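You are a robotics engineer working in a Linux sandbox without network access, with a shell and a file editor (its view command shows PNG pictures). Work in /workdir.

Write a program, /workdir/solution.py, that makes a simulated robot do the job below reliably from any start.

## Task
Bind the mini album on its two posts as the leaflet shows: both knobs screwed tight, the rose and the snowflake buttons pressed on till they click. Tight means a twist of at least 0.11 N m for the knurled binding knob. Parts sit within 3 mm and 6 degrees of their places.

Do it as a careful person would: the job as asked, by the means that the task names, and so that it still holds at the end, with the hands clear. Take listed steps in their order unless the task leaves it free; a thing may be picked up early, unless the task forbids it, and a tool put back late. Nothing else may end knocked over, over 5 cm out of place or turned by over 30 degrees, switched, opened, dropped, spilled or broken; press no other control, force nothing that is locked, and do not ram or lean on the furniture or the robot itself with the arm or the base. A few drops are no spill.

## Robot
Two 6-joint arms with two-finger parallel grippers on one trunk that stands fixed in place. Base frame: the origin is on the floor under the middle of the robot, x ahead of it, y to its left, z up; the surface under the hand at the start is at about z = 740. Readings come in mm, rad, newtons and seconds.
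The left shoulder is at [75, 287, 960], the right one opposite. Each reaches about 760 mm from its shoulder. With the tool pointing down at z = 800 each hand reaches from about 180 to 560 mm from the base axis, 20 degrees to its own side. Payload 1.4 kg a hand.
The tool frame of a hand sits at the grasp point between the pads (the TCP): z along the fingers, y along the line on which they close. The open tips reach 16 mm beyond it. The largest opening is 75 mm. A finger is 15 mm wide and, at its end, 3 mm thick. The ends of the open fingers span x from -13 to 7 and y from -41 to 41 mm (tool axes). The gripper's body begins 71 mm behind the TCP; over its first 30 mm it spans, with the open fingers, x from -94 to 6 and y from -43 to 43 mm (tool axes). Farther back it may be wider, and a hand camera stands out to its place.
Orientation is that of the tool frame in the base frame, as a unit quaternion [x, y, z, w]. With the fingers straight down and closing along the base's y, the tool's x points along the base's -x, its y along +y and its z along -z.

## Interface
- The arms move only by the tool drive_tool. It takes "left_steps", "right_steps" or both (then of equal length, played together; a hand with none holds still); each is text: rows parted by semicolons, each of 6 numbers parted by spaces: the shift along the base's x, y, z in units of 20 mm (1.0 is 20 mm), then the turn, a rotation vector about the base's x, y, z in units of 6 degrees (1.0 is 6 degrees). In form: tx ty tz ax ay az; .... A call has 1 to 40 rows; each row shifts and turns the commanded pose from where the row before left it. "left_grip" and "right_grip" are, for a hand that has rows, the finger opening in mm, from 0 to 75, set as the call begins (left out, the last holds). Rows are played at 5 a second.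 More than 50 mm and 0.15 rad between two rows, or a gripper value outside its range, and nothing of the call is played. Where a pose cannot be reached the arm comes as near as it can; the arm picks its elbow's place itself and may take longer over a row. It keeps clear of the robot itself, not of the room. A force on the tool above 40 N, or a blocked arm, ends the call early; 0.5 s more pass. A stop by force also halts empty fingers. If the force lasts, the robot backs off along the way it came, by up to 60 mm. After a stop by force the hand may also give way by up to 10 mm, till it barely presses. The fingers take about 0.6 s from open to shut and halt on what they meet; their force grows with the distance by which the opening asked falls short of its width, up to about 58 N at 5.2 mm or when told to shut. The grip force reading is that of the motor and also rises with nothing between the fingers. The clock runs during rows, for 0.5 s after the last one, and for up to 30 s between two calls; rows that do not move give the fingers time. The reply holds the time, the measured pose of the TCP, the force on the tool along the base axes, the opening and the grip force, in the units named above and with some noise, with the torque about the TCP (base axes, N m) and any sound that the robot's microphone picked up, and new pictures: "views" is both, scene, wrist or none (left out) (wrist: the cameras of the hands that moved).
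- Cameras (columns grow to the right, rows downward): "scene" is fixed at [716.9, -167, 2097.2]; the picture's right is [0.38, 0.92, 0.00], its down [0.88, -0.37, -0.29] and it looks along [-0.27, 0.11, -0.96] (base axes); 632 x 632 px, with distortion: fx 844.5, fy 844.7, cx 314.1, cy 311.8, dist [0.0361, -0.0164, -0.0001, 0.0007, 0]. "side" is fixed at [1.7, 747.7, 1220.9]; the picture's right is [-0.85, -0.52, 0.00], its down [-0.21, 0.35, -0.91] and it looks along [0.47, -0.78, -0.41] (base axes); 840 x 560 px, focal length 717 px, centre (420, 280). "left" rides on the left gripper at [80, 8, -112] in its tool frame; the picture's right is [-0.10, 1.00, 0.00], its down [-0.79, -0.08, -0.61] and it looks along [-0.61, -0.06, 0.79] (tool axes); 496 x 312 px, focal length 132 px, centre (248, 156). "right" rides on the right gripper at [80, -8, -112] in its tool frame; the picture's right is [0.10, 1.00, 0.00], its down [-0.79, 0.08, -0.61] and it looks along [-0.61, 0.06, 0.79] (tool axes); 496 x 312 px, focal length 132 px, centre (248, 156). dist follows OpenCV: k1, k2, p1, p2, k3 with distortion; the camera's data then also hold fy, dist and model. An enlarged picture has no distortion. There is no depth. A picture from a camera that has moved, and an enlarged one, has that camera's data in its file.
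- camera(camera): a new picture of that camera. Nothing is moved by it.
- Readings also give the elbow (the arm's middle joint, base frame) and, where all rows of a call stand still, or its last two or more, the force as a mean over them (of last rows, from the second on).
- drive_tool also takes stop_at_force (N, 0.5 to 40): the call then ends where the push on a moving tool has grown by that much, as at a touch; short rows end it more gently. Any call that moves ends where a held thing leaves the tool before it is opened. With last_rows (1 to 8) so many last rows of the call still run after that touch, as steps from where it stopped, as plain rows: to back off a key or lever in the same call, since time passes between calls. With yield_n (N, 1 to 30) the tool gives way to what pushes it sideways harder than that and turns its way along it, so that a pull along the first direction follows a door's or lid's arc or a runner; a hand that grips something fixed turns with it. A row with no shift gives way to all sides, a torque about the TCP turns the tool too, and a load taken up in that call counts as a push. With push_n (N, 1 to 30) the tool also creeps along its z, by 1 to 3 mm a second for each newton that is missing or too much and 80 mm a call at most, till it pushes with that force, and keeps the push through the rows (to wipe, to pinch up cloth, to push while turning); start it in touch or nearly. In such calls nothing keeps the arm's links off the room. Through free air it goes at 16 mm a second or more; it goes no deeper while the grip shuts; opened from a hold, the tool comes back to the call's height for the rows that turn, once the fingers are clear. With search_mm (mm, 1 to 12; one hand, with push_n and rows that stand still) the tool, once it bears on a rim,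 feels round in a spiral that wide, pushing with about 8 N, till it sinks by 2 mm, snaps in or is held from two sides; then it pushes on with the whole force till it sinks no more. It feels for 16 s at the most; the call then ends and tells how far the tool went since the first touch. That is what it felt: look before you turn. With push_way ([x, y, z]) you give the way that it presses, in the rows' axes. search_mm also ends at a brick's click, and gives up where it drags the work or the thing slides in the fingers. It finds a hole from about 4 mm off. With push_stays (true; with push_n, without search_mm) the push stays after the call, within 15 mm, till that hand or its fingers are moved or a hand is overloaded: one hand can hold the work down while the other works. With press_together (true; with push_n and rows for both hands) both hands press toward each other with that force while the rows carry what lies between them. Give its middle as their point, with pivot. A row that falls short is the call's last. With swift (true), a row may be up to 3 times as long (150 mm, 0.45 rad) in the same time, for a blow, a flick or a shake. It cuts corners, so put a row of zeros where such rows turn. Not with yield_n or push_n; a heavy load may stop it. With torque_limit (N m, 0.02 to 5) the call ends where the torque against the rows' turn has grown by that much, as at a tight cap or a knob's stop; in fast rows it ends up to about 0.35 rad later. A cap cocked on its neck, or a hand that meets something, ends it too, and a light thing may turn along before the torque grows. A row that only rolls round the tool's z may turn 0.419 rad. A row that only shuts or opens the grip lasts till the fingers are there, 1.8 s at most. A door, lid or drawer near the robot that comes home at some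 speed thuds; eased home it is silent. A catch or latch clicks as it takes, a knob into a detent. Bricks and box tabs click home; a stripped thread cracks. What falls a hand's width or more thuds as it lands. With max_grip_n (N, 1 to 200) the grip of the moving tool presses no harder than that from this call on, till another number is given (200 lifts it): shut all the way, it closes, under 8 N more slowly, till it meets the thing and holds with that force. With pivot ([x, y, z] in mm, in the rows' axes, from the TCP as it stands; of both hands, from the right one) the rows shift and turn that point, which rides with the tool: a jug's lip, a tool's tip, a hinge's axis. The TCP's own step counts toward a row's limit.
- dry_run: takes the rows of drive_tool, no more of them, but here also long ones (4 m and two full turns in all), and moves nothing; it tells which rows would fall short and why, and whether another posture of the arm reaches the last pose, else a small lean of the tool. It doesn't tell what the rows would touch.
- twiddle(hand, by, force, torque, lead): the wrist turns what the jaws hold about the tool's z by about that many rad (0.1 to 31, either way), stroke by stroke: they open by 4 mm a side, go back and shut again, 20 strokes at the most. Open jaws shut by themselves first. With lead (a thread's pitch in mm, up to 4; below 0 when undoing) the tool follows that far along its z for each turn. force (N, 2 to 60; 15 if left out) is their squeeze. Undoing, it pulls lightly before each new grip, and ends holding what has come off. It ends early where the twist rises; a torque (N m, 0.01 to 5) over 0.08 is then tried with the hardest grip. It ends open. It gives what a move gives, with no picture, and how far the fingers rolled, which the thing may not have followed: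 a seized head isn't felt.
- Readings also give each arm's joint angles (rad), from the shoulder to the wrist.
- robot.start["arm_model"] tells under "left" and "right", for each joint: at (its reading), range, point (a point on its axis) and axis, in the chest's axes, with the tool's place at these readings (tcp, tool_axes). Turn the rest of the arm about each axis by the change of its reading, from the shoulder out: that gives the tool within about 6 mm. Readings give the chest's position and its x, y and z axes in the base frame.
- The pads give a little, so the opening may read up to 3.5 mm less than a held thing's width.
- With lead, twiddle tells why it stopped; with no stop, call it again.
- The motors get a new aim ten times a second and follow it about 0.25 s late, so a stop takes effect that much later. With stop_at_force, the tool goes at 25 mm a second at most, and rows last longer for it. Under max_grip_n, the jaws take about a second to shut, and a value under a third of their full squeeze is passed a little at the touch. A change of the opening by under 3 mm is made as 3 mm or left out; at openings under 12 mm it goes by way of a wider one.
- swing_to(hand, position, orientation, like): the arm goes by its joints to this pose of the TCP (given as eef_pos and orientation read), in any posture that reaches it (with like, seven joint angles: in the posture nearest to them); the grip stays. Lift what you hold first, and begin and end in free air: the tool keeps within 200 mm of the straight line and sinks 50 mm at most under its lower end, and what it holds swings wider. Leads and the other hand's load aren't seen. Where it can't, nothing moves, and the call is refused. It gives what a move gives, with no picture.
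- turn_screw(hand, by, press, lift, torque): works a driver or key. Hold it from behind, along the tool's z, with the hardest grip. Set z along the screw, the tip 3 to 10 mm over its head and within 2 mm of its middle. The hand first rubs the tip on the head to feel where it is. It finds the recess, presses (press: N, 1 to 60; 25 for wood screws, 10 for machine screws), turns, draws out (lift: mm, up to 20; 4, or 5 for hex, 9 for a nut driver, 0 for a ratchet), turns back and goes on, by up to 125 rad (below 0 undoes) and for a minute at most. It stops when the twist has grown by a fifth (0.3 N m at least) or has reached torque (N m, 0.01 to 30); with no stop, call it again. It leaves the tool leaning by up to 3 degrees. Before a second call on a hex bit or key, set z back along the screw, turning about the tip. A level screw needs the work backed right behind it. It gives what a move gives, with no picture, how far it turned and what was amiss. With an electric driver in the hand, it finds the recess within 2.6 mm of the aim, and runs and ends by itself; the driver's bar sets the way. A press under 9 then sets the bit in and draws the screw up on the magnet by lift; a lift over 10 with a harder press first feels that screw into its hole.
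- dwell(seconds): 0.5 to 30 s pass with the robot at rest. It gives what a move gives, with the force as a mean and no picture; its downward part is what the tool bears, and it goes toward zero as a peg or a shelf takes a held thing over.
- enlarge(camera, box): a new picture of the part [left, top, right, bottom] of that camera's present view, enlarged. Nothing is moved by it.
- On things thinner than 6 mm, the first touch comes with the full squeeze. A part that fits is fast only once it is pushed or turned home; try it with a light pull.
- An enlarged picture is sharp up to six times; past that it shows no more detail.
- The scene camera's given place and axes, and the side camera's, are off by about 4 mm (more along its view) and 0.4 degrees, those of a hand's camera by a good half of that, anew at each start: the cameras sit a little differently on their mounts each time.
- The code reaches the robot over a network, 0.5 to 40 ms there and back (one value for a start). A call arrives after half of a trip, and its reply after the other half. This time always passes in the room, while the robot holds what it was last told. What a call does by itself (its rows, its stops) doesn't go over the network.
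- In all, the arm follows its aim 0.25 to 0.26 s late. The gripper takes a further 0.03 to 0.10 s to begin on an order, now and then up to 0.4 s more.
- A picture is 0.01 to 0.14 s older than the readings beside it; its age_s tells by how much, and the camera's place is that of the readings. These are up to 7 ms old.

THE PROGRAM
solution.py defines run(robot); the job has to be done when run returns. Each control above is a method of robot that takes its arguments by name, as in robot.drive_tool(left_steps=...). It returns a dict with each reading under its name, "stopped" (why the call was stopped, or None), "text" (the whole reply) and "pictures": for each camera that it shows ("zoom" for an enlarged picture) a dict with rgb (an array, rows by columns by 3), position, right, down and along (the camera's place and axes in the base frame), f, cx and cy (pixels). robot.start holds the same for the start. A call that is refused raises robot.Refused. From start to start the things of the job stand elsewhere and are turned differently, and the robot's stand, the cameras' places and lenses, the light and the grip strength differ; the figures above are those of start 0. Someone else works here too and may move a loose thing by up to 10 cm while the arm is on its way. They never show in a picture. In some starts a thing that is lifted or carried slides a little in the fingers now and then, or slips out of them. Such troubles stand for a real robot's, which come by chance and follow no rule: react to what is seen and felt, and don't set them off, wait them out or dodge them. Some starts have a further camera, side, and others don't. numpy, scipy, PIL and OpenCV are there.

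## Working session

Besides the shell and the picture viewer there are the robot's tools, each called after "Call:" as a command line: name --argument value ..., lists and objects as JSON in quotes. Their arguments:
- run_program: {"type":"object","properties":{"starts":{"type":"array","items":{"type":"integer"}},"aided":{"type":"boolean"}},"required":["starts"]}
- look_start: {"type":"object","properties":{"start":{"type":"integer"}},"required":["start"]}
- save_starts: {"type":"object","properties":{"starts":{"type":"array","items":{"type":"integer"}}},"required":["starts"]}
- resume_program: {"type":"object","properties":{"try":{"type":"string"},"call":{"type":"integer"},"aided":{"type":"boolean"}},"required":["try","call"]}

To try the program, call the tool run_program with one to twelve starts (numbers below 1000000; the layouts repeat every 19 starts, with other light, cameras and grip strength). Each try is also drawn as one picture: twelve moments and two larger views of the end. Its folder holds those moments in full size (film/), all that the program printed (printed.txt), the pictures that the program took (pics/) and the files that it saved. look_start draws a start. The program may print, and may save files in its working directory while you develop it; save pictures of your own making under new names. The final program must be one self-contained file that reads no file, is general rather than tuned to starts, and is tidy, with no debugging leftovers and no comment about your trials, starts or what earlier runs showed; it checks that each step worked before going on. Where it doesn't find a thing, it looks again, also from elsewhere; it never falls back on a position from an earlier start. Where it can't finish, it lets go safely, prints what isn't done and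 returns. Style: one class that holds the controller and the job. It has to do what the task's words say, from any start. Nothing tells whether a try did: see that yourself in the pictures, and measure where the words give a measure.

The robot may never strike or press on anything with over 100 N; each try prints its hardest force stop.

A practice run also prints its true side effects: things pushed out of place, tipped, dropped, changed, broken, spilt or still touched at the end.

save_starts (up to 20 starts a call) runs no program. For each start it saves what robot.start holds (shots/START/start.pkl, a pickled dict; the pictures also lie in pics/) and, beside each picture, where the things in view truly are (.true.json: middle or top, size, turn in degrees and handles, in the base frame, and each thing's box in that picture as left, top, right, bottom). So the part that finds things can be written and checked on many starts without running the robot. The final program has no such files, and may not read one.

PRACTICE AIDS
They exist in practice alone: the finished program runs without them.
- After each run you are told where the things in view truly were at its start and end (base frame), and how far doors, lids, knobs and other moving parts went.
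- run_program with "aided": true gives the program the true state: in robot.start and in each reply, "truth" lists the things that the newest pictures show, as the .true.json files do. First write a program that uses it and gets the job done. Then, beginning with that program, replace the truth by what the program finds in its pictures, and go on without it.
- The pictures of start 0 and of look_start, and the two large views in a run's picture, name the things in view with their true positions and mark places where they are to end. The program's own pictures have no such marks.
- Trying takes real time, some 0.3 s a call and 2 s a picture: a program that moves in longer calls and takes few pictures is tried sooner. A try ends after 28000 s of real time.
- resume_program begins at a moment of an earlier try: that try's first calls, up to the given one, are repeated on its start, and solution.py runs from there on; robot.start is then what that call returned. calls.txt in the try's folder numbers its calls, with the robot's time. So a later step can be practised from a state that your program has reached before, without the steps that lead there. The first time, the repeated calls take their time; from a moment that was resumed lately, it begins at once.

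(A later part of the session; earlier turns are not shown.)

```bash
cd /workdir; sed -n 1,420p final.py
```

```text
"""Binds the post-bound mini album: pages and spacers, cover, knobs, buttons and rose."""
from contextlib import suppress
from itertools import product
from types import SimpleNamespace

import cv2
import numpy as np
from scipy.spatial.transform import Rotation

# ---------------------------------------------------------------- rigid motions (mm, rad)


def rot(v):
    return cv2.Rodrigues(np.array(v, float))[0]


def rotvec(R):
    return Rotation.from_matrix(R).as_rotvec()


def frame(p=(0, 0, 0), R=None):
    T = np.eye(4)
    T[:3, 3] = p
    if R is not None:
        T[:3, :3] = R
    return T


def turn(x=0.0, y=0.0, z=0.0):
    return frame(R=rot([x, y, z]))


def inv(T):
    return frame(-T[:3, :3].T @ T[:3, 3], T[:3, :3].T)


def put(T, points):
    return np.asarray(points, float) @ T[:3, :3].T + T[:3, 3]


def twist(x):
    return frame(x[:3], rot(x[3:]))


def untwist(T):
    return np.r_[T[:3, 3], rotvec(T[:3, :3])]


def gap(A, B):
    """Shift and turn, in the outer axes, that take pose A to pose B."""
    return np.r_[B[:3, 3] - A[:3, 3], rotvec(B[:3, :3] @ A[:3, :3].T)]


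def moved(T, x):
    return frame(T[:3, 3] + x[:3], rot(x[3:]) @ T[:3, :3])


def raised(T, height):
    return frame((0, 0, height)) @ T


def heading(T):
    return np.arctan2(T[1, 0] - T[0, 1], T[0, 0] + T[1, 1])


def lying(x, y, z, yaw=0.0):
    return frame((x, y, z), rot([0, 0, yaw]))


def tilt(T):
    return np.arccos(np.clip(T[2, 2], -1, 1))


def skew(v):
    return np.array([[0, -v[2], v[1]], [v[2], 0, -v[0]], [-v[1], v[0], 0]])


def size(v):
    return float(np.linalg.norm(v))


# ---------------------------------------------------------------- pictures


def camera_pose(pic):
    axes = np.column_stack([pic['right'], pic['down'], pic['along']])
    return frame(pic['position'], Rotation.from_matrix(axes).as_matrix())


def pixels(pic, points):
    """Where points given in the camera's frame lie in the picture's array."""
    depth = np.maximum(points[..., 2], 1e-3)
    x, y = points[..., 0] / depth, points[..., 1] / depth
    if pic.get('dist') is not None:
        k1, k2, p1, p2, k3 = pic['dist']
        r = np.minimum(x * x + y * y, 1.5)
        g = 1 + k1 * r + k2 * r * r + k3 * r ** 3
        x, y = x * g + 2 * p1 * x * y + p2 * (r + 2 * x * x), y * g + p1 * (r + 2 * y * y) + 2 * p2 * x * y
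    return np.stack([pic['cx'] - .5 + pic['f'] * x, pic['cy'] - .5 + pic.get('fy', pic['f']) * y], -1)


def sample(image, uv):
    uv = uv.astype(np.float32)
    return cv2.remap(image, uv[..., 0], uv[..., 1], cv2.INTER_LINEAR, borderMode=cv2.BORDER_REPLICATE)


def in_picture(pic, uv, border=0):
    rows, cols = pic['rgb'].shape[:2]
    return ((uv > border) & (uv < np.array([cols, rows]) - 1 - border)).all(-1)


def shade(pic, solids, grow=2):
    """Mask of what convex solids (corner points in the camera's frame) hide."""
    mask = np.zeros(pic['rgb'].shape[:2], np.uint8)
    for corners in solids:
        front, back = corners[corners[:, 2] > 15][:, None], corners[corners[:, 2] <= 15]
        cuts = front + (back - front) * (front[..., 2:] - 15) / (front[..., 2:] - back[:, 2:])
        if len(front):
            uv = np.rint(pixels(pic, np.vstack([front[:, 0], *cuts]))).astype(np.int32)
            cv2.fillConvexPoly(mask, cv2.convexHull(uv), 255)
    return cv2.dilate(mask, np.ones((2 * grow + 1,) * 2, np.uint8))


def block(x0, x1, y0, y1, z0, z1):
    return np.array([(x, y, z) for x in (x0, x1) for y in (y0, y1) for z in (z0, z1)], float)


def distance(points, T, box):
    """How far points are outside a box (its corners, in the frame T); below zero inside."""
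    local = put(inv(T), points)
    beyond = np.maximum(box.min(0) - local, local - box.max(0))
    return np.linalg.norm(np.maximum(beyond, 0), axis=1) + np.minimum(beyond.max(1), 0)


def warmth(rgb):
    """High for gold, low for blue, whatever the brightness."""
    return np.log((rgb[..., 0] + np.float32(12)) / (rgb[..., 2] + np.float32(12)))


def patchiness(image, radius):
    """By how much a disc of this radius stands out from most of the ring around it."""
    inner = cv2.GaussianBlur(image, (0, 0), radius / 2.5)
    soft = cv2.GaussianBlur(image, (0, 0), radius / 5)
    around = [cv2.warpAffine(soft, np.array([[1, 0, x], [0, 1, y]]), image.shape[::-1], borderMode=cv2.BORDER_REPLICATE)
              for x, y in ring(0, 0, 0, 1.7 * radius, 12)[:, :2]]
    return inner - np.sort(around, axis=0)[9]


# ---------------------------------------------------------------- edge models
# A model has one row for each point on an edge: its place (3), its tangent (3; the outside is to the right),
# how far the outline drops where the side faces the camera, a signed radius for the flank of an upright
# rod, the change of colour outwards (3; zeros stand for any change) and a weight.

ANY, LIGHTER, DARKER = (0, 0, 0), (.33, .33, .33), (-.33, -.33, -.33)
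BLUER, YELLOWER = (-.7, 0, .7), (.7, 0, -.7)


def edge(a, b, drop=0, change=ANY, weight=1, step=2.5):
    a, b = np.array(a, float), np.array(b, float)
    count = max(2, int(size(b - a) / step))
    places = a + np.outer((np.arange(count) + .5) / count, b - a)
    return np.array([[*p, *(b - a) / size(b - a), drop, 0, *change, weight] for p in places])


def chain(corners, z, cut=1, **how):
    """Edges along a counter-clockwise line of corners, leaving out `cut` at each corner."""
    corners = np.array([(x, y, z) for x, y in corners], float)
    cuts = [cut * (b - a) / size(b - a) for a, b in zip(corners, corners[1:])]
    return np.vstack([edge(a + c, b - c, **how) for a, b, c in zip(corners, corners[1:], cuts)])


def rectangle(x0, x1, y0, y1, z, **how):
    return chain([(x0, y0), (x1, y0), (x1, y1), (x0, y1), (x0, y0)], z, **how)


def ring(x, y, z, radius, count=16, drop=0, change=ANY, weight=1):
    angles = np.arange(count) * 2 * np.pi / count
    return np.array([[x + radius * c, y + radius * s, z, -s, c, 0, drop, 0, *change, weight]
                     for c, s in zip(np.cos(angles), np.sin(angles))])


def rod(x, y, z0, z1, radius, change=ANY, weight=1, step=2):
    return np.array([[x, y, z, 0, 0, 1, 0, side * radius, *change, weight]
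                     for z in np.arange(z0, z1, step) for side in (1, -1)]).reshape(-1, 12)


def contour(model, eye):
    """Places, outward normals and tangents of a model's edges as seen from `eye`."""
    places, tangents, flank = model[:, :3].copy(), model[:, 3:6], model[:, 7] != 0
    sight = eye - places
    normals = np.where(flank[:, None], np.cross(tangents, sight) * model[:, 7:8], np.cross(tangents, (0, 0, 1)))
    normals /= np.linalg.norm(normals, axis=1)[:, None]
    places[:, 2] -= model[:, 6] * ((sight * normals).sum(1) > 0)
    return places + normals * np.abs(model[:, 7:8]), normals, tangents


def outline(pic, model, T):
    places, normals, tangents = contour(model, inv(T)[:3, 3])
    uv = pixels(pic, put(T, places))
    t = pixels(pic, put(T, places + .1 * tangents)) - uv
    t /= np.linalg.norm(t, axis=1)[:, None] + 1e-12
    n = np.c_[t[:, 1], -t[:, 0]]
    n *= np.sign(((pixels(pic, put(T, places + .1 * normals)) - uv) * n).sum(1))[:, None]
    return places, uv, n, t


def edges_near(image, model, uv, n, t, reach):
    """Offsets and strengths of the picture's edges along each model point's normal."""
    s = np.arange(-reach - 2, reach + 2.01, .5)
    line = uv[:, None] + s[None, :, None] * n[:, None]
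    profile = sum(sample(image, line + k * t[:, None]) for k in (-1, 0, 1)) / 3
    slope = (profile[:, 4:] - profile[:, :-4]) / 2
    change = model[:, 8:11]
    m = np.where(change.any(1)[:, None], np.einsum('nsc,nc->ns', slope, change), np.linalg.norm(slope, axis=2) / 1.7)
    before, here, after = m[:, :-2], m[:, 1:-1], m[:, 2:]
    peak = (here >= before) & (here > after) & (here > 2)
    offsets = s[3:-3] + .25 * (before - after) / np.minimum(before - 2 * here + after, -1e-6)
    return offsets, np.where(peak, here, 0)


def fit_edges(pic, model, T, prior=None, reaches=(8, 5, 3, 2, 2), hidden=None, mean=None, slack=1):
    """Refines the pose T (in the camera's frame) of an edge model; `prior` is the information on `mean`."""
    image = cv2.GaussianBlur(pic['rgb'].astype(np.float32), (0, 0), .6)
    prior = np.diag([1e-3] * 3 + [10] * 3) if prior is None else prior
    mean, each = T if mean is None else mean, np.arange(len(model))
    for reach in reaches:
        places, uv, n, t = outline(pic, model, T)
        offsets, strength = edges_near(image, model, uv, n, t, reach)
        visible = in_picture(pic, uv, 3)
        if hidden is not None:
            visible &= sample(hidden, uv[:, None])[:, 0] == 0
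        J = np.stack([((pixels(pic, put(T @ twist(e * h), places)) - uv) * n).sum(1) / h
                      for e, h in zip(np.eye(6), [.01] * 3 + [1e-4] * 3)], 1)
        scale, x, x0 = max(.45, reach / 4), np.zeros(6), untwist(inv(T) @ mean)
        for _ in range(6):
            d = offsets - (J @ x)[:, None]
            best = np.argmax(np.sqrt(strength) / (1 + (d / (2 * scale)) ** 2), 1)
            r, m = d[each, best], strength[each, best]
            w = visible * model[:, 11] * m / (m + 6) / (1 + (r / scale) ** 2) ** 2 / (2 * scale) ** 2
            info = (J.T * w) @ J
            x = x + np.linalg.solve(info + prior, (J.T * w) @ r + prior @ (x0 - x))
        T = T @ twist(x)
    good = visible & (m > 0) & (np.abs(r) < slack)
    return SimpleNamespace(T=T, info=info, share=good.sum() / max(visible.sum(), 1), score=float(w.sum()),
                           uv=uv, n=n, r=r, J=J, visible=visible, good=good)


def best_fit(pic, model, T, shifts, **how):
    """The best of several fits that start from T shifted in its own axes."""
    return max((fit_edges(pic, model, T @ frame(shift), **how) for shift in shifts),
               key=lambda fit: fit.score * fit.share)


def rectify(pic, T, half, step):
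    """Picture places of a square grid in the plane z = 0 of T (in the camera's frame)."""
    x, y = np.meshgrid(*[np.arange(-half, half + 1e-6, step)] * 2, indexing='ij')
    return pixels(pic, put(T, np.stack([x, y, 0 * x], -1)))


def edge_field(image, visible=1):
    """The direction of a picture's edges, as vectors at twice their angle that are about one long on a clear edge."""
    image = cv2.GaussianBlur(image, (0, 0), .8)
    gx, gy = cv2.Sobel(image, -1, 0, 1) / 8, cv2.Sobel(image, -1, 1, 0) / 8
    field = np.dstack([(gx * gx - gy * gy).sum(2), 2 * (gx * gy).sum(2)])
    field *= (visible / ((gx * gx + gy * gy).sum(2) + 60))[..., None]
    return cv2.GaussianBlur(field, (0, 0), .8)


def flattened(model, eye, z):
    """The places and normals of a model's edges as they seem from `eye` to lie at the height z, and their weights."""
    model = model[model[:, 7] == 0]
    places, normals, _ = contour(model, eye)
    return eye + (places - eye) * ((z - eye[2]) / (places[:, 2] - eye[2]))[:, None], normals, model[:, 11]


def edge_template(places, normals, weights, yaw, radius):
    """What edge_field shows of a turned model, given in cells."""
    cells = np.rint((places @ rot([0, 0, yaw]).T)[:, :2] + radius).astype(int)
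    angle = 2 * (np.arctan2(normals[:, 1], normals[:, 0]) + yaw)
    template = np.zeros((2 * radius + 1,) * 2 + (2,), np.float32)
    np.add.at(template, tuple(cells.T), np.c_[np.cos(angle), np.sin(angle)] * weights[:, None] / weights.sum())
    return template


def search_edges(pic, model, T, z, span, yaws, step=1.0, hidden=None):
    """Best match of a model shifted by up to `span` and turned by `yaws` in its own level plane."""
    places, normals, weights = flattened(model, inv(T)[:3, 3], z)
    radius, span = int(np.linalg.norm(places[:, :2], axis=1).max() / step) + 3, int(np.ceil(span / step))
    uv = rectify(pic, T @ frame((0, 0, z)), (radius + span) * step, step)
    visible = in_picture(pic, uv)
    if hidden is not None:
        visible &= sample(hidden, uv) == 0
    field, best = edge_field(sample(pic['rgb'].astype(np.float32), uv), visible), (-9, T)
    for yaw in yaws:
        score = cv2.matchTemplate(field, edge_template(places / step, normals, weights, yaw, radius), cv2.TM_CCORR)
        i, j = np.unravel_index(score.argmax(), score.shape)
        if score[i, j] > best[0]:
            best = (score[i, j], T @ lying((i - span) * step, (j - span) * step, 0, yaw))
    return best


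def peaks(score, apart, count):
    """The cells of the highest scores that lie at least so far apart."""
    score, cells = score.astype(np.float32), []
    for _ in range(count):
        cells.append(np.unravel_index(score.argmax(), score.shape))
        cv2.circle(score, tuple(map(int, cells[-1][::-1])), apart, -9, -1)
    return cells
# ---------------------------------------------------------------- the things of the job
# Each part's frame has its origin under its middle, x towards the bound edge and y along it.

TABLE, RAILS = 740.0, 752.0
SHEETS = ['purple', 'spacer', 'teal', 'spacer', 'white', 'spacer', 'red', 'spacer', 'green', 'spacer', 'cover']
POSTS = np.array([(20.5, 36, 45), (20.5, -36, 45)])
LEDGE = 36.7  # where the posts' thread ends in a small step
TABS = {'purple': -40, 'teal': -20, 'white': 0, 'red': 20, 'green': 40}
HOLES = {'spacer': 0, 'cover': 17, **dict.fromkeys(TABS, 17)}
COVER = frame((3.5, 0, 33.8))  # the front cover's place in the jig's frame
# The round parts in their order, each with the tip of its post or stud in the front cover's frame.
SEATS = [('knob', (17, 36, 11.2)), ('knob', (17, -36, 11.2)),
         ('rose', (-7, 0, 7)), ('button', (-13, 37, 7)), ('button', (-13, -37, 7))]
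ROUND = {'knob': (9, 11.3), 'button': (7.9, 8), 'rose': (12, 12)}
PITCH = .8
TIGHT = (.22, .15)  # N m, to tighten a knob and to check it; it needs .11
# The patch of colour that marks a round part: its radius and height, gold (1) or blue (-1), and its contrast.
PATCHES = {'knob': (9, 5, 1, .7), 'button': (7.5, 3, -1, .15), 'rose': (2.8, 11.5, 1, .3)}
# How a sheet may lie other than thought: higher by so much, and tilted about its x and its y.
SLANTS = [(0, 0, 0), (-12, 0, 0), (7, 0, 0), (-5, .11, 0), (-5, -.11, 0), (-5, 0, .22), (-5, 0, -.22), (3, 0, .14), (3, 0, -.14)]
# How the colour changes from a sheet's face to whatever lies beside it.
FACES = {'purple': (0, .7, -.7), 'teal': (.8, -.4, -.4), 'white': DARKER, 'red': (-.7, .7, 0), 'green': (.7, -.7, 0),
         'cover': YELLOWER}
# Colours against the table's, as the logarithms of red over green, of blue over green, and of green.
TINTS = {'purple': (.2, .6, -.6), 'teal': (-.7, .1, -.05), 'white': (-.03, .03, .25), 'red': (.75, .15, -.8),
         'green': (-.4, -.28, -.27), 'cover': (-.12, .44, -.66), 'jig': (-.1, .4, -.66), 'spacer': (.26, -.28, -.55),
         'knob': (.14, -.66, -.33), 'button': (-.12, .085, .03), 'rose': (.01, -.05, -.34)}
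SPREADS = {'knob': (.15, .3, .3), 'button': (.075, .09, .35), 'rose': (.06, .1, .25)}
# The circles that a round part shows from above, each as its height and its radius.
RIMS = {'knob': [(0, 9), (11, 9)], 'button': [(0, 7.9), (8, 7.9)], 'rose': [(5, 11), (7, 9), (9, 7), (11, 5)]}
# The score from which a match counts at all, and the one that makes it sure.
SCORES = {'jig': (.85, 1.05), **dict.fromkeys(TABS, (.82, 1.02)), 'white': (.98, 1.2), 'cover': (1, 1.2), 'spacer': (1.05, 1.25),
          'knob': (.17, .3), 'button': (.13, .22), 'rose': (.25, .34)}
LEAFLET = frame((140, 0, -12)) @ turn(y=.3), block(0, 90, -210, 210, 0, 300)  # a box around it, in the jig's frame
AREA = np.array([(170, 790), (-480, 480)])  # where things are looked for, in x and in y


def jig_model(stack=0.0):
    rows = [rectangle(-49.6, 49.6, -79.5, 79.5, -1.2, cut=4, drop=10.1, change=BLUER, weight=.4)]
    for s in (1, -1):
        bracket = s * np.array([(31.5, 40), (37.03, 40), (37.03, 63.53), (-37.03, 63.53), (-37.03, 40), (-31.5, 40)])
        rows += [chain(bracket, 3, cut=.7, drop=3, change=LIGHTER, step=2),
                 edge((30.45 * s, -38 * s, 2.5), (30.45 * s, 38 * s, 2.5), change=YELLOWER),
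                 rod(20.5, 36 * s, stack + 6, 37, 2.2, change=BLUER, weight=.4),
                 ring(0, 71.9 * s, -.1, 3.1, change=YELLOWER)]
    return np.vstack(rows)


def sheet_model(kind):
    if kind == 'spacer':
        return np.vstack([rectangle(-8, 8, -55, 55, 4, cut=2, drop=drop, step=2, weight=.6) for drop in (0, 4)]
                         + [ring(0, y, 4, 2.82, weight=1.5) for y in (36, -36)])
    face = FACES[kind]
    rim = np.vstack([rectangle(-25, 25, -55, 55, 2.5, cut=4, drop=2.5, weight=.5),
                     rectangle(-25, 25, -55, 55, 2.5, cut=4, change=face)])
    holes = [ring(17, y, 2.5, 2.85, change=np.negative(face), weight=1.5) for y in (36, -36)]
    if kind == 'cover':
        return np.vstack([rim, *holes])
    y = TABS[kind]
    rim = rim[(rim[:, 0] > -24) | (np.abs(rim[:, 1] - y) > 11)]
    tab = edge((-32, y + 7, 2.5), (-32, y - 7, 2.5), change=face, step=2)
    pad = rectangle(-21, 5, -44, 44, 6.5, change=ANY if kind == 'white' else DARKER, weight=.6)
    return np.vstack([rim, tab, pad, *holes])


def round_model(kind):
    """The edges of a round part that a camera on its -x side sees."""
    radius, height = ROUND[kind]
    change = BLUER if kind == 'knob' else ANY
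    foot = ring(0, 0, 0, radius, 64, change=change)
    rows = [foot[foot[:, 0] < -1]]
    if kind == 'rose':
        tip = ring(0, 0, 13.9, 1.6, 20, change=BLUER)
        rows += [tip[tip[:, 0] > 0], *(rod(0, 0, z, z + 1, 1.75 + .55 * (13.9 - z), BLUER) for z in (11.5, 12.2, 12.9))]
    elif kind == 'knob':
        dome = ring(0, 0, 12.3, 8.5, 48, change=change, weight=.3)
        rows += [dome[dome[:, 0] > 3], rod(0, 0, .5, height, radius, change, step=1)]
    else:
        rows += [ring(0, 0, height, radius, 48), rod(0, 0, .5, height, radius, step=1)]
    return np.vstack(rows)


def top_model():
    """The front cover on the posts, with its studs."""
    rows = [rectangle(-25, 25, -55, 55, 2.4, cut=4, change=YELLOWER)]
    rows += [rod(x, y, 3.4, 6.3, 1.9, BLUER, 1.5, .7) for _, (x, y, _) in SEATS[2:]]
    rows += [rod(17, y, 4, 9.5, 2.15, BLUER, .7, 1) for y in (36, -36)]
    return np.vstack(rows)


def finger_model(width):
    """Outline of both fingertips in the tool's frame."""
    half, rows = width / 2 + .1, []
    corners = np.array([(-22.5, half, -2), (-6.7, half, 16), (4.4, half, 16), (4.4, half + 2.7, 16), (4.4, half + 6.3, -4)])
    for a, b in zip(corners, corners[1:]):
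        cut = (b - a) / size(b - a) / 2
        rows += [edge(a + cut, b - cut, change=LIGHTER, step=1),
                 edge((b - cut) * (1, -1, 1), (a + cut) * (1, -1, 1), change=LIGHTER, step=1)]
    return np.vstack(rows)


# A finger in two convex pieces, from its inner face outwards.
FINGER = [np.array([(x, y, z) for z, back, front, thick in slices for x in (back, front) for y in (0, thick)])
          for slices in (((16, -6.7, 4.4, 2.7), (-8, -28, 5, 7.5)), ((-8, -28, 5, 7.5), (-72, -85, 7, 32)))]
FINGER_CORNER = np.array([4.4, 0, 16])


# ---------------------------------------------------------------- finding things in the top view


def new_view(rgb, eye):
    """A top view, with its edges and its colours against the table's."""
```

```bash
cd /workdir; sed -n 420,830p final.py
```

```text
    """A top view, with its edges and its colours against the table's."""
    table = np.median(rgb[120:380, 200:760][rgb[120:380, 200:760].any(2)], 0)
    tint = np.log((cv2.GaussianBlur(rgb, (0, 0), .7) + 12) / (table + 12)).astype(np.float32)
    tint[..., ::2] -= tint[..., 1:2]
    return SimpleNamespace(rgb=rgb, eye=eye, tint=tint[..., (0, 2, 1)], edges=edge_field(rgb))


def at_height(view, image, z):
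    """An image of the top view's kind, with each cell showing what is over it at the height z."""
    scale = (view.eye[2] - RAILS) / (view.eye[2] - z)
    warp = np.c_[np.eye(2) * scale, (view.eye[:2] - AREA[:, 0])[::-1] * (1 - scale)]
    return cv2.warpAffine(image, warp, image.shape[1::-1], flags=cv2.INTER_LINEAR | cv2.WARP_INVERSE_MAP)


def find_flat(view, kind, yaws, count):
    """The scores and places of the best matches for the jig or a kind of sheet, told by outline and colour."""
    model = jig_model() if kind == 'jig' else sheet_model(kind)
    spread = (.07, .07, .13) if kind == 'white' else (.16, .16, .25)
    likeness = np.exp(-(((view.tint - TINTS[kind]) / spread) ** 2).sum(2) / 2).astype(np.float32)
    radius = int(np.linalg.norm(model[:, :2], axis=1).max()) + (25 if kind == 'jig' else 9)
    field = np.pad(at_height(view, np.dstack([view.edges, likeness]), RAILS + 2), ((radius, radius), (radius, radius), (0, 0)))
    grid, half = np.mgrid[-radius:radius + 1, -radius:radius + 1], {'jig': (30, 57), 'spacer': (8, 55)}.get(kind, (25, 55))
    score, best = np.zeros((2, *likeness.shape), np.float32)
    for yaw in yaws:
        x, y = np.einsum('ji,jmn->imn', rot([0, 0, yaw])[:2, :2], grid)
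        beyond = np.maximum(np.abs(x) - half[0], np.abs(y) - half[1])
        face, around = (beyond < -1) & ((x > 7) | (np.abs(y) > 46) | (kind not in TABS)), (beyond > 2) & (beyond < 8)
        edges = flattened(model, put(inv(lying(*AREA.mean(1), RAILS, yaw)), view.eye), 2)
        template = np.dstack([edge_template(*edges, yaw, radius),
                              face / face.sum() - around / around.sum()]).astype(np.float32)
        match = cv2.matchTemplate(field, template, cv2.TM_CCORR)
        best[match > score], score = yaw, np.maximum(score, match)
    return [(score[cell], lying(*AREA[:, 0] + cell, RAILS, best[cell])) for cell in peaks(score, 30, count)]


def find_round(view, kind, count):
    """The same for a kind of round part, told by its rims, its colour and the bare ground around it."""
    radius, height = ROUND[kind]
    bare = np.float32((np.abs(view.tint) < (.09, .1, .7)).all(2) & (np.linalg.norm(view.edges, axis=2) < .3))
    reach = np.hypot(*np.mgrid[-26:27, -26:27]) - radius
    around = ((reach > 4) & (reach < 12)).astype(np.float32)
    alone = np.minimum(cv2.filter2D(at_height(view, bare, TABLE + height / 2), -1, around / around.sum()) * 1.6, 1)
    arcs = 0
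    for z, r in RIMS[kind]:
        field = np.pad(at_height(view, view.edges, TABLE + z), ((13, 13), (13, 13), (0, 0)))
        arcs += np.array([cv2.matchTemplate(field, edge_template(arc[:, :3], arc[:, :3], arc[:, 11], 0, 13), cv2.TM_CCORR)
                              for arc in np.split(ring(0, 0, 0, r, 48), 6)])
    rim = np.maximum(arcs / len(RIMS[kind]), 0).prod(0) ** (1 / 6)
    tint = cv2.GaussianBlur(at_height(view, view.tint, TABLE + height * .6), (0, 0), radius / 2)
    hue = np.linalg.norm((tint - TINTS[kind]) / SPREADS[kind], axis=2)
    score = rim * np.exp(-hue ** 4) * alone
    return [(score[cell], frame((*AREA[:, 0] + cell, TABLE))) for cell in peaks(score, 25, count)]


def best_apart(matches, count):
    """The best of these scored places, leaving out those that stand for the same thing as a better one."""
    kept = []
    for score, T in sorted(matches, key=lambda match: -match[0]):
        kept += [(score, T)] * all(size((T - other)[:2, 3]) > 28 for _, other in kept)
    return kept[:count]




# ---------------------------------------------------------------- the arms

JOINTS = [0, 1, 3, 4, 5, 6]
FRICTION = np.array([6, 14, 11, 11, 8, 8]) / 1000
STIFFNESS = np.array([80, 80, 80, 10, 10, 10]) * 1000  # N mm a radian
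PLAY = np.array([2.7, 1.4, 1.1, .4, 1.2, .3]) / 1000
# Doubt about what the readings hide: the stand, joint zeros, sag, play, the tool's seat, and a local rest.
DOUBT = np.r_[[15] * 3, [.008] * 3, [.05] * 6, [.02] * 6, [.001] * 6, [1.5] * 3, [.004] * 3, .5, .5, .6, [.0015] * 3]
# Shifts of the aim, one for each try at a hole, against errors that looking doesn't show.
TRIALS = [(0, 0), (0, 0), (0, 1), (0, -1), (0, 0), (1, 0), (-1, 0), (0, 2), (0, -2), (1, 1), (-1, -1), (1, -1), (-1, 1)] * 2
ROUND_TRIALS = [(0, 0), (0, 0), (-1, 0), (1, 0), (-1, -1), (-1, 1), (-2, 0), (0, 0), (0, -1), (0, 1), (2, 0), (-3, 0)]
FINGERS_DOWN = np.diag([-1., 1, -1, 1])
CLEAR = 840.0  # the height at which the fingertips travel; they sag on the way
# Places out of the scene camera's way for the left hand, as x, y, z and heading; the right one's are mirrored.
ASIDE = [(150, 490, 980, .9), (230, 250, 1020, 0), (40, 500, 1000, 1.3)]
OVERVIEWS = [(340, 0), (480, .25)]  # x and forward lean of a hand that looks over the table
CALIBRATION_VIEWS = [(-20, 30, 75, 20, 0), (-45, 40, 70, 0, 15), (0, 30, 62, 30, -15), (-10, 0, 70, 10, -5),
                     (-10, 0, 110, 25, 20)]


def grip_pose(side, alpha, beta=0.0, at=(0, 0, -4)):
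    """The tool in a part's frame, closing along x and leant by alpha to its camera's side and by beta backwards.

    The fingers' lowest corners are as deep as `at`, and their faces are centred on it.
    """
    lean = turn(y=-beta) @ turn(x=-alpha * side) @ turn(z=-side * np.pi / 2) @ FINGERS_DOWN
    return frame(np.add(at, (0, side * (7.5 - 8.6 * alpha), 0))) @ lean @ frame(-FINGER_CORNER)


def round_grip(side, alpha):
    """The tool in the frame of a round part, with the fingertips level with its foot and the camera on its -x side."""
    return turn(z=side * np.pi / 2) @ grip_pose(side, alpha, at=(0, 0, 0))


def sheet_grip(part, side, alpha, beta, stack):
    """A grip across a sheet, or None if what lies under it, or the stack, is in the way.

    Leant far back, the hand takes a page between its near edge and its pad, with the far finger on the page.
    `release` is the height of the holes at which the near finger comes down on what lies below.
    """
    spacer, sine = part.kind == 'spacer', np.sin(beta)
    by_pad = beta > .15 and part.kind in TABS
    near = -8 if spacer else -32 if part.kind == 'white' else -25
    far, top = (8, 4) if spacer else (5, 6.5) if by_pad else (25, 2.5)
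    width = (far - near) * np.cos(beta) + top * sine
    room = top + part.pose[2, 3] - part.floor - (width + 5) * sine
    overlap = min(room, 4 if by_pad else top + (4 if beta < .06 and part.kind in TABS else 1.5))
    drop = overlap - top + width * sine
    release = stack + max(drop + (4 if spacer else -4 if stack > 3 else 0), 1.5)
    if overlap < min(3, top) - .5 or release > POSTS[0, 2] - 5:
        return None
    at = (far + overlap * np.tan(beta) - width / 2 * np.cos(beta), {'teal': 4, 'red': -4}.get(part.kind, 0),
          top - overlap - width / 2 * sine)
    return SimpleNamespace(pose=grip_pose(side, alpha, beta, at), width=width, release=release, by_pad=by_pad,
                           press=2.5 if by_pad or overlap == room else 0,
                           approach=frame(np.array([-np.tan(beta), 0, 1]) * (drop + 7 * sine + 14)))


def new_part(kind, pose, floor=TABLE):
    if kind in ROUND:
        radius, height = ROUND[kind]
        solids = [np.vstack([ring(0, 0, z, radius + .5)[:, :3] for z in (0, height + 2)])]
    elif kind == 'spacer':
        solids = [block(-8, 8, -55, 55, 0, 4)]
    else:
        solids = [block(-25, 25, -55, 55, 0, 2.5), block(-21, 5, -44, 44, 0, 6.5)]
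        if kind in TABS:
            solids.append(block(-32, -25, TABS[kind] - 9.5, TABS[kind] + 9.5, 0, 2.5))
    return SimpleNamespace(kind=kind, pose=pose, floor=floor, solids=solids)


class Stuck(Exception):
    """The job can't go on."""


class Blocked(Stuck):
    """An arm hasn't got to where it was sent."""

    def __init__(self, arm):
        super().__init__(f'the {arm.name} arm is blocked')
        self.arm = arm


class Lost(Exception):
    """A part isn't where it was thought to be."""


class AlbumBinder:
    """Controller and job. The world frame is the base frame as the scene camera sees it."""

    def __init__(self, robot):
        self.robot = robot
        self.reading, self.scene = robot.start, robot.start['pictures']['scene']
        self.left, self.right = self.new_arm('left', 1), self.new_arm('right', -1)
        self.jig, self.stack, self.snaps = None, 2.5, 0
        self.todo = SHEETS + [kind for kind, _ in SEATS]
        self.loose, self.fitted, self.racks, self.tried, self.missed = [], [], [], [], []

    # ------------------------------------------------------------ kinematics

    def new_arm(self, name, side):
        start = self.robot.start
        model, chest = start['arm_model'][name], frame(start['chest position'])
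        axes = np.array(model['axis'])[JOINTS]
        tool_axes = Rotation.from_matrix(np.array(model['tool_axes']).T).as_matrix()
        arm = SimpleNamespace(
            name=name, side=side, zero=np.array(model['at'])[JOINTS], range=np.array(model['range'])[JOINTS],
            points=put(chest, np.array(model['point'])[JOINTS]), axes=axes / np.linalg.norm(axes, axis=1)[:, None],
            home=chest @ frame(model['tcp'], tool_axes), play=np.zeros(6), way=np.zeros(6), grip=75.0,
            held=None, part=None,
            hidden=np.r_[np.zeros(18), -PLAY, np.zeros(12)], doubt=np.diag(DOUBT ** 2), looked_from=None,
            lag=np.c_[np.zeros(6), FRICTION, np.zeros(6)], lag_doubt=np.array([np.diag([.008, .002, .008]) ** 2] * 6))
        arm.range[2, 0] = .3  # a straight elbow can't be steered
        arm.q, arm.command = arm.zero.copy(), arm.home.copy()
        arm.picture = start['pictures'][name]
        arm.mount = inv(arm.home) @ camera_pose(arm.picture)
        return arm

    @staticmethod
    def linkage(arm, q):
        """Tool pose that the motors read at q, its Jacobian, and the lever of the hand's weight on each joint."""
        R, t, axes, points = np.eye(3), np.zeros(3), np.zeros((6, 3)), np.zeros((6, 3))
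        for i in range(6):
            axes[i], points[i] = R @ arm.axes[i], R @ arm.points[i] + t
            R = R @ rot(arm.axes[i] * (q[i] - arm.zero[i]))
            t = points[i] - R @ arm.points[i]
        T = frame(t, R) @ arm.home
        lever = np.cross(axes, put(T, (-44, 0, -140)) - points)[:, 2] / 400
        return T, np.vstack([np.cross(axes, T[:3, 3] - points).T, axes.T]), lever

    def true_tool(self, arm, q, play):
        """Where the tool truly is at motor angles q, with the Jacobians by q and by the hidden errors."""
        stand, zero, sag, slack, seat, rest = arm.hidden.reshape(6, 6)
        lever = self.linkage(arm, q)[2]
        T, J, _ = self.linkage(arm, q + zero + sag * lever + slack * play)
        swing = T[:3, 3] - arm.points[0]
        T = moved(T @ twist(seat + rest), np.r_[stand[:3] + np.cross(stand[3:], swing), stand[3:]])
        by_stand, by_seat = np.eye(6), np.kron(np.eye(2), T[:3, :3])
        by_stand[:3, 3:] = -skew(swing)
        return T, J, np.hstack([by_stand, J, J * lever, J * play, by_seat, by_seat])

    def tool(self, arm):
        return self.true_tool(arm, arm.q, arm.play)[0]

    def solve(self, arm, target, q, play):
        """Motor angles near q that take the tool as near to a true pose as it gets, and the miss in mm."""
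        weight, (low, high) = np.array([1, 1, 1, 200, 200, 200.]), arm.range.T + [[.03], [-.03]]
        for _ in range(40):
            T, J, _ = self.true_tool(arm, q, play)
            error, J = gap(T, target) * weight, J * weight[:, None]
            for _ in range(2):
                step = np.linalg.solve(J.T @ J + (4 + 3 * size(error)) * np.eye(6), J.T @ error)
                J[:, (q <= low) & (step < 0) | (q >= high) & (step > 0)] = 0
            if size(error) < .02 or size(step) < 1e-5:
                break
            q = np.clip(q + step / max(1, np.abs(step).max() / .4), low, high)
        return q, size(error)

    def elbow(self, arm, *poses):
        """The least bend of the elbow over these poses; zero if one is out of reach or has the camera at the robot's beam."""
        q = np.array([np.arctan2(300 - arm.side * poses[0][1, 3], poses[0][0, 3] - 60), .8, 1.3, .9, 1.4, -1.])
        bends = []
        for T in poses:
            q, miss = self.solve(arm, T, q, np.zeros(6))
            camera = (self.linkage(arm, q)[0] @ arm.mount)[:3, 3]
            if miss > .5 or camera[0] < 205 and camera[2] < 880:
                return 0
            bends.append(q[2])
        return min(bends)

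    def note(self, reply):
        """Takes in a reply: the motor angles that best suit both the joint and the pose readings."""
        self.reading = reply
        self.snaps += any(sound in str(reply.get('heard')) for sound in ('snap', 'click'))
        weight = np.array([5, 5, 5, 1000, 1000, 1000.])
        for arm in (self.left, self.right):
            q = self.read(arm, 'joint angles')[JOINTS]
            T, J, _ = self.linkage(arm, q)
            J = J * weight[:, None]
            q += np.linalg.solve(J.T @ J + 1e6 * np.eye(6), J.T @ (weight * gap(T, self.read_pose(arm))))
            arm.play = np.clip(arm.play + np.where(np.abs(q - arm.q) > .001, q - arm.q, 0) / .0027, -1, 1)
            arm.q = q
        return reply

    def read(self, arm, what):
        return np.array(self.reading[f'{arm.name}_{what}'])

    def read_pose(self, arm):
        return frame(self.read(arm, 'eef_pos'), Rotation.from_quat(self.read(arm, 'orientation')).as_matrix())

    # ------------------------------------------------------------ motion

    def send(self, arm, commands, grip=None, **options):
        """Plays commanded motor angles, five a second; None stands still."""
        rows, last = [], arm.command
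        for q in commands:
            T = last if q is None else self.linkage(arm, q)[0]
            step = gap(last, T)
            count = int(max(size(step[:3]) / 48, size(step[3:]) / .145) / (3 if options.get('swift') else 1)) + 1
            rows += [np.r_[step[:3] / 20, np.degrees(step[3:]) / 6] / count] * count
            last = T
        if grip is not None:
            arm.grip = options[arm.name + '_grip'] = float(np.clip(grip, 0, 75))
        for first in range(0, len(rows), 40):
            options[arm.name + '_steps'] = ';'.join(' '.join(f'{v:.6f}' for v in row) for row in rows[first:first + 40])
            reply = self.note(self.robot.drive_tool(**options))
            if reply['stopped']:
                arm.command = self.read_pose(arm)
                return reply['stopped']
            if 'out of reach' in reply['text']:
                self.start_afresh(arm)
                raise Blocked(arm)
        arm.command = last
        return None

    def start_afresh(self, arm):
        """Rows count from the commanded pose; after a call that was cut short, this makes that pose known again."""
        arm.command = self.read_pose(arm)
        with suppress(self.robot.Refused):
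            self.note(self.robot.swing_to(hand=arm.name, position=self.read(arm, 'eef_pos').tolist(),
                                          orientation=self.read(arm, 'orientation').tolist(),
                                          like=self.read(arm, 'joint angles').tolist()))

    def lead(self, arm, q, way):
        """How far the command must lie ahead of q, against friction and weight, when the joints move that way."""
        return (arm.lag * np.c_[np.ones(6), way, self.linkage(arm, q)[2]]).sum(1)

    def learn_lag(self, arm, command, way):
        """Learns from how far the joints have stayed behind, unless that is so far that something holds them."""
        _, J, lever = self.linkage(arm, arm.q)
        features, scatter = np.c_[np.ones(6), way, lever], np.linalg.norm(np.linalg.pinv(J)[:, :3], axis=1)
        surprise = command - arm.q - (arm.lag * features).sum(1)
        usual = .025 + 2 * scatter + 3 * np.sqrt(np.einsum('ji,jik,jk->j', features, arm.lag_doubt, features))
        if (np.abs(surprise) > usual + arm.lag[:, 1] * (way == 0)).any():
            return
        for j in np.flatnonzero(np.abs(way) == 1):
            f, P = features[j], arm.lag_doubt[j] + np.diag([.0007 ** 2, 0, 0])
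            gain = P @ f / (f @ P @ f + .003 ** 2 + scatter[j] ** 2)
            arm.lag[j] += gain * np.clip(surprise[j], -.012, .012)
            arm.lag_doubt[j] = P - np.outer(gain, f @ P)

    def follow(self, arm, poses, grip=None, free=True, wait=False, **options):
        """Leads the tool through true poses, one each fifth of a second; with `wait`, once the fingers have moved."""
        q, way, went = arm.q, arm.way, np.zeros(6)
        commands = [None] * wait
        for T in poses:
            ahead = self.solve(arm, T, q, way)[0]
            way = np.clip(way + (ahead - q) / .004, -1, 1)
            went = np.where(went * (ahead - q) < 0, 0, went) + ahead - q
            q = ahead
            commands.append(q + self.lead(arm, q, way))
        stopped = self.send(arm, commands + commands[-1:], grip, **options)
        arm.way = way
        if free:
            if stopped or size((self.tool(arm) - poses[-1])[:3, 3]) > 35:
                self.start_afresh(arm)
                raise Blocked(arm)
            self.learn_lag(arm, commands[-1], np.where(np.abs(went) > .025, way, 0))
        return stopped

    def glide(self, arm, *targets, speed=200, **options):
        """Straight moves through the targets, eased at both ends, that give the shoulder a wide berth."""
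        corners = [self.tool(arm), *targets]
        legs = [gap(a, b) for a, b in zip(corners, corners[1:])]
        ends = np.cumsum([0] + [max(size(leg[:3]), 250 * size(leg[3:]), 1e-3) for leg in legs])
        berth = min(200, *(size(T[:2, 3] - arm.points[0, :2]) for T in corners))
        count = int(ends[-1] / speed * 5 * 1.4) + 4
        poses = []
        for t in np.arange(1, count + 1) / count:
            s = ends[-1] * t * t * (3 - 2 * t)
            i = min(np.searchsorted(ends, s, 'right'), len(legs)) - 1
            T = moved(corners[i], legs[i] * (s - ends[i]) / (ends[i + 1] - ends[i]))
            away = (T[:3, 3] - arm.points[0]) * (1, 1, 0)
            poses.append(frame(away * max(0, berth / size(away) - 1)) @ T)
        return self.follow(arm, poses, **options)

    def hold_still(self, arm, rows=1, **options):
        return self.send(arm, [None] * rows, **options)

    def unload(self, arm):
        """Commands the arm to where it is, so that it presses on nothing."""
        arm.way = np.zeros(6)
        self.send(arm, [arm.q + self.lead(arm, arm.q, arm.way)] * 2)

    def swing_onto(self, arm, point, goal, joints):
        """Motor angles that take `point` (a pose in the tool's frame) to the goal when only these joints move.

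        The shoulder alone answers for the height, two more joints for the place, a fourth for the heading.
        """
        q, play = arm.q.copy(), arm.play.copy()
        play[1], rows = 1, {1: [2], 3: [0, 1, 2], 4: [0, 1, 2, 5]}[len(joints)]
        for _ in range(3):
            T, J, _ = self.true_tool(arm, q, play)
            J[:3] -= skew(T[:3, :3] @ point[:3, 3]) @ J[3:]
            miss = gap(T @ point, goal)
            q[joints] += np.linalg.solve(J[rows][:, joints], miss[rows])
        return q, miss, J

    def aim(self, arm, point, goal, spread=0, height=6, tolerance=.55):
        """Sets the wrist so that lowering the shoulder alone takes `point` onto the goal; gives the miss that is left.

        The joints stick and slip by a millimetre or so; those that are off are backed off and eased in again.
        """
        posture = self.solve(arm, raised(goal, height) @ inv(point), arm.q, arm.play)[0]
        trim, count = np.zeros(6), np.zeros(6)
        for attempt in range(9):
            miss = self.swing_onto(arm, point, goal, [1])[1]
            above = (self.tool(arm) @ point)[2, 3] - goal[2, 3]
            error = max(size(miss[:2]), spread * abs(miss[5]))
            if error < tolerance + .07 * attempt and 1.5 < above < height + 5 or error > 6 and attempt > 2:
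                break
            q, _, J = self.swing_onto(arm, point, goal, [1, 3, 4, 5] if spread else [1, 3, 4])
            q[1] += height / J[2, 1]
            effect = np.abs(q - arm.q) * (np.linalg.norm(J[:2] - np.outer(J[:2, 1], J[2]) / J[2, 1], axis=0)
                                          + spread * np.abs(J[5]))
            moving = effect > min(.6 * tolerance, .99 * effect.max())
            moving[1] = not 3 < above < height + 4
            way = np.where(J[2] > 0, -1, 1) * moving
            q = np.where(moving, q - (way - arm.play) * arm.hidden[18:24], np.clip(arm.q, posture - .008, posture + .008))
            command, back = q + self.lead(arm, q, way) + trim * moving, way * (2 * arm.lag[:, 1] + .014)
            self.send(arm, [command - back * share for share in (1, 1, .6, .3, .12, .04, 0, 0)])
            arm.play[moving], arm.way = way[moving], way * 1.0
            count += moving
            trim += np.clip(q - arm.q, -.008, .008) * moving / (count + 1.5)
        return size(self.swing_onto(arm, point, goal, [1])[1][:2])

    def dip(self, arm, point, goal, depth):
        """Lowers the shoulder alone, towards `depth` under the goal; gives the height reached over the goal."""
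        start, end = arm.q, self.swing_onto(arm, point, raised(goal, -depth), [1])[0]
        arm.way = np.eye(6)[1]
        steps = [start + (end - start) * share for share in (.3, .65, 1, 1)]
        self.send(arm, [q + self.lead(arm, q, arm.way) for q in steps])
        return (self.tool(arm) @ point)[2, 3] - goal[2, 3]

    # ------------------------------------------------------------ looking with a hand camera

    def zoom(self, arm, points, margin=8):
        """Enlarged picture of the hand camera around points given in its frame."""
        uv = pixels(arm.picture, np.asarray(points))
        full = np.array(arm.picture['rgb'].shape[1::-1])
        half = full / 2 * np.clip(((np.ptp(uv, axis=0) + 2 * margin) / full).max(), 1 / 6, 1)
        middle = np.clip((uv.min(0) + uv.max(0)) / 2, half, full - half)
        box = [int(round(v)) for v in (*(middle - half), *(middle + half))]
        return self.robot.enlarge(camera=arm.name, box=box)['pictures']['zoom']

    def twice(self, look, *what):
        """A picture taken while a joint still slips misleads, so a look that fails is repeated at rest."""
```

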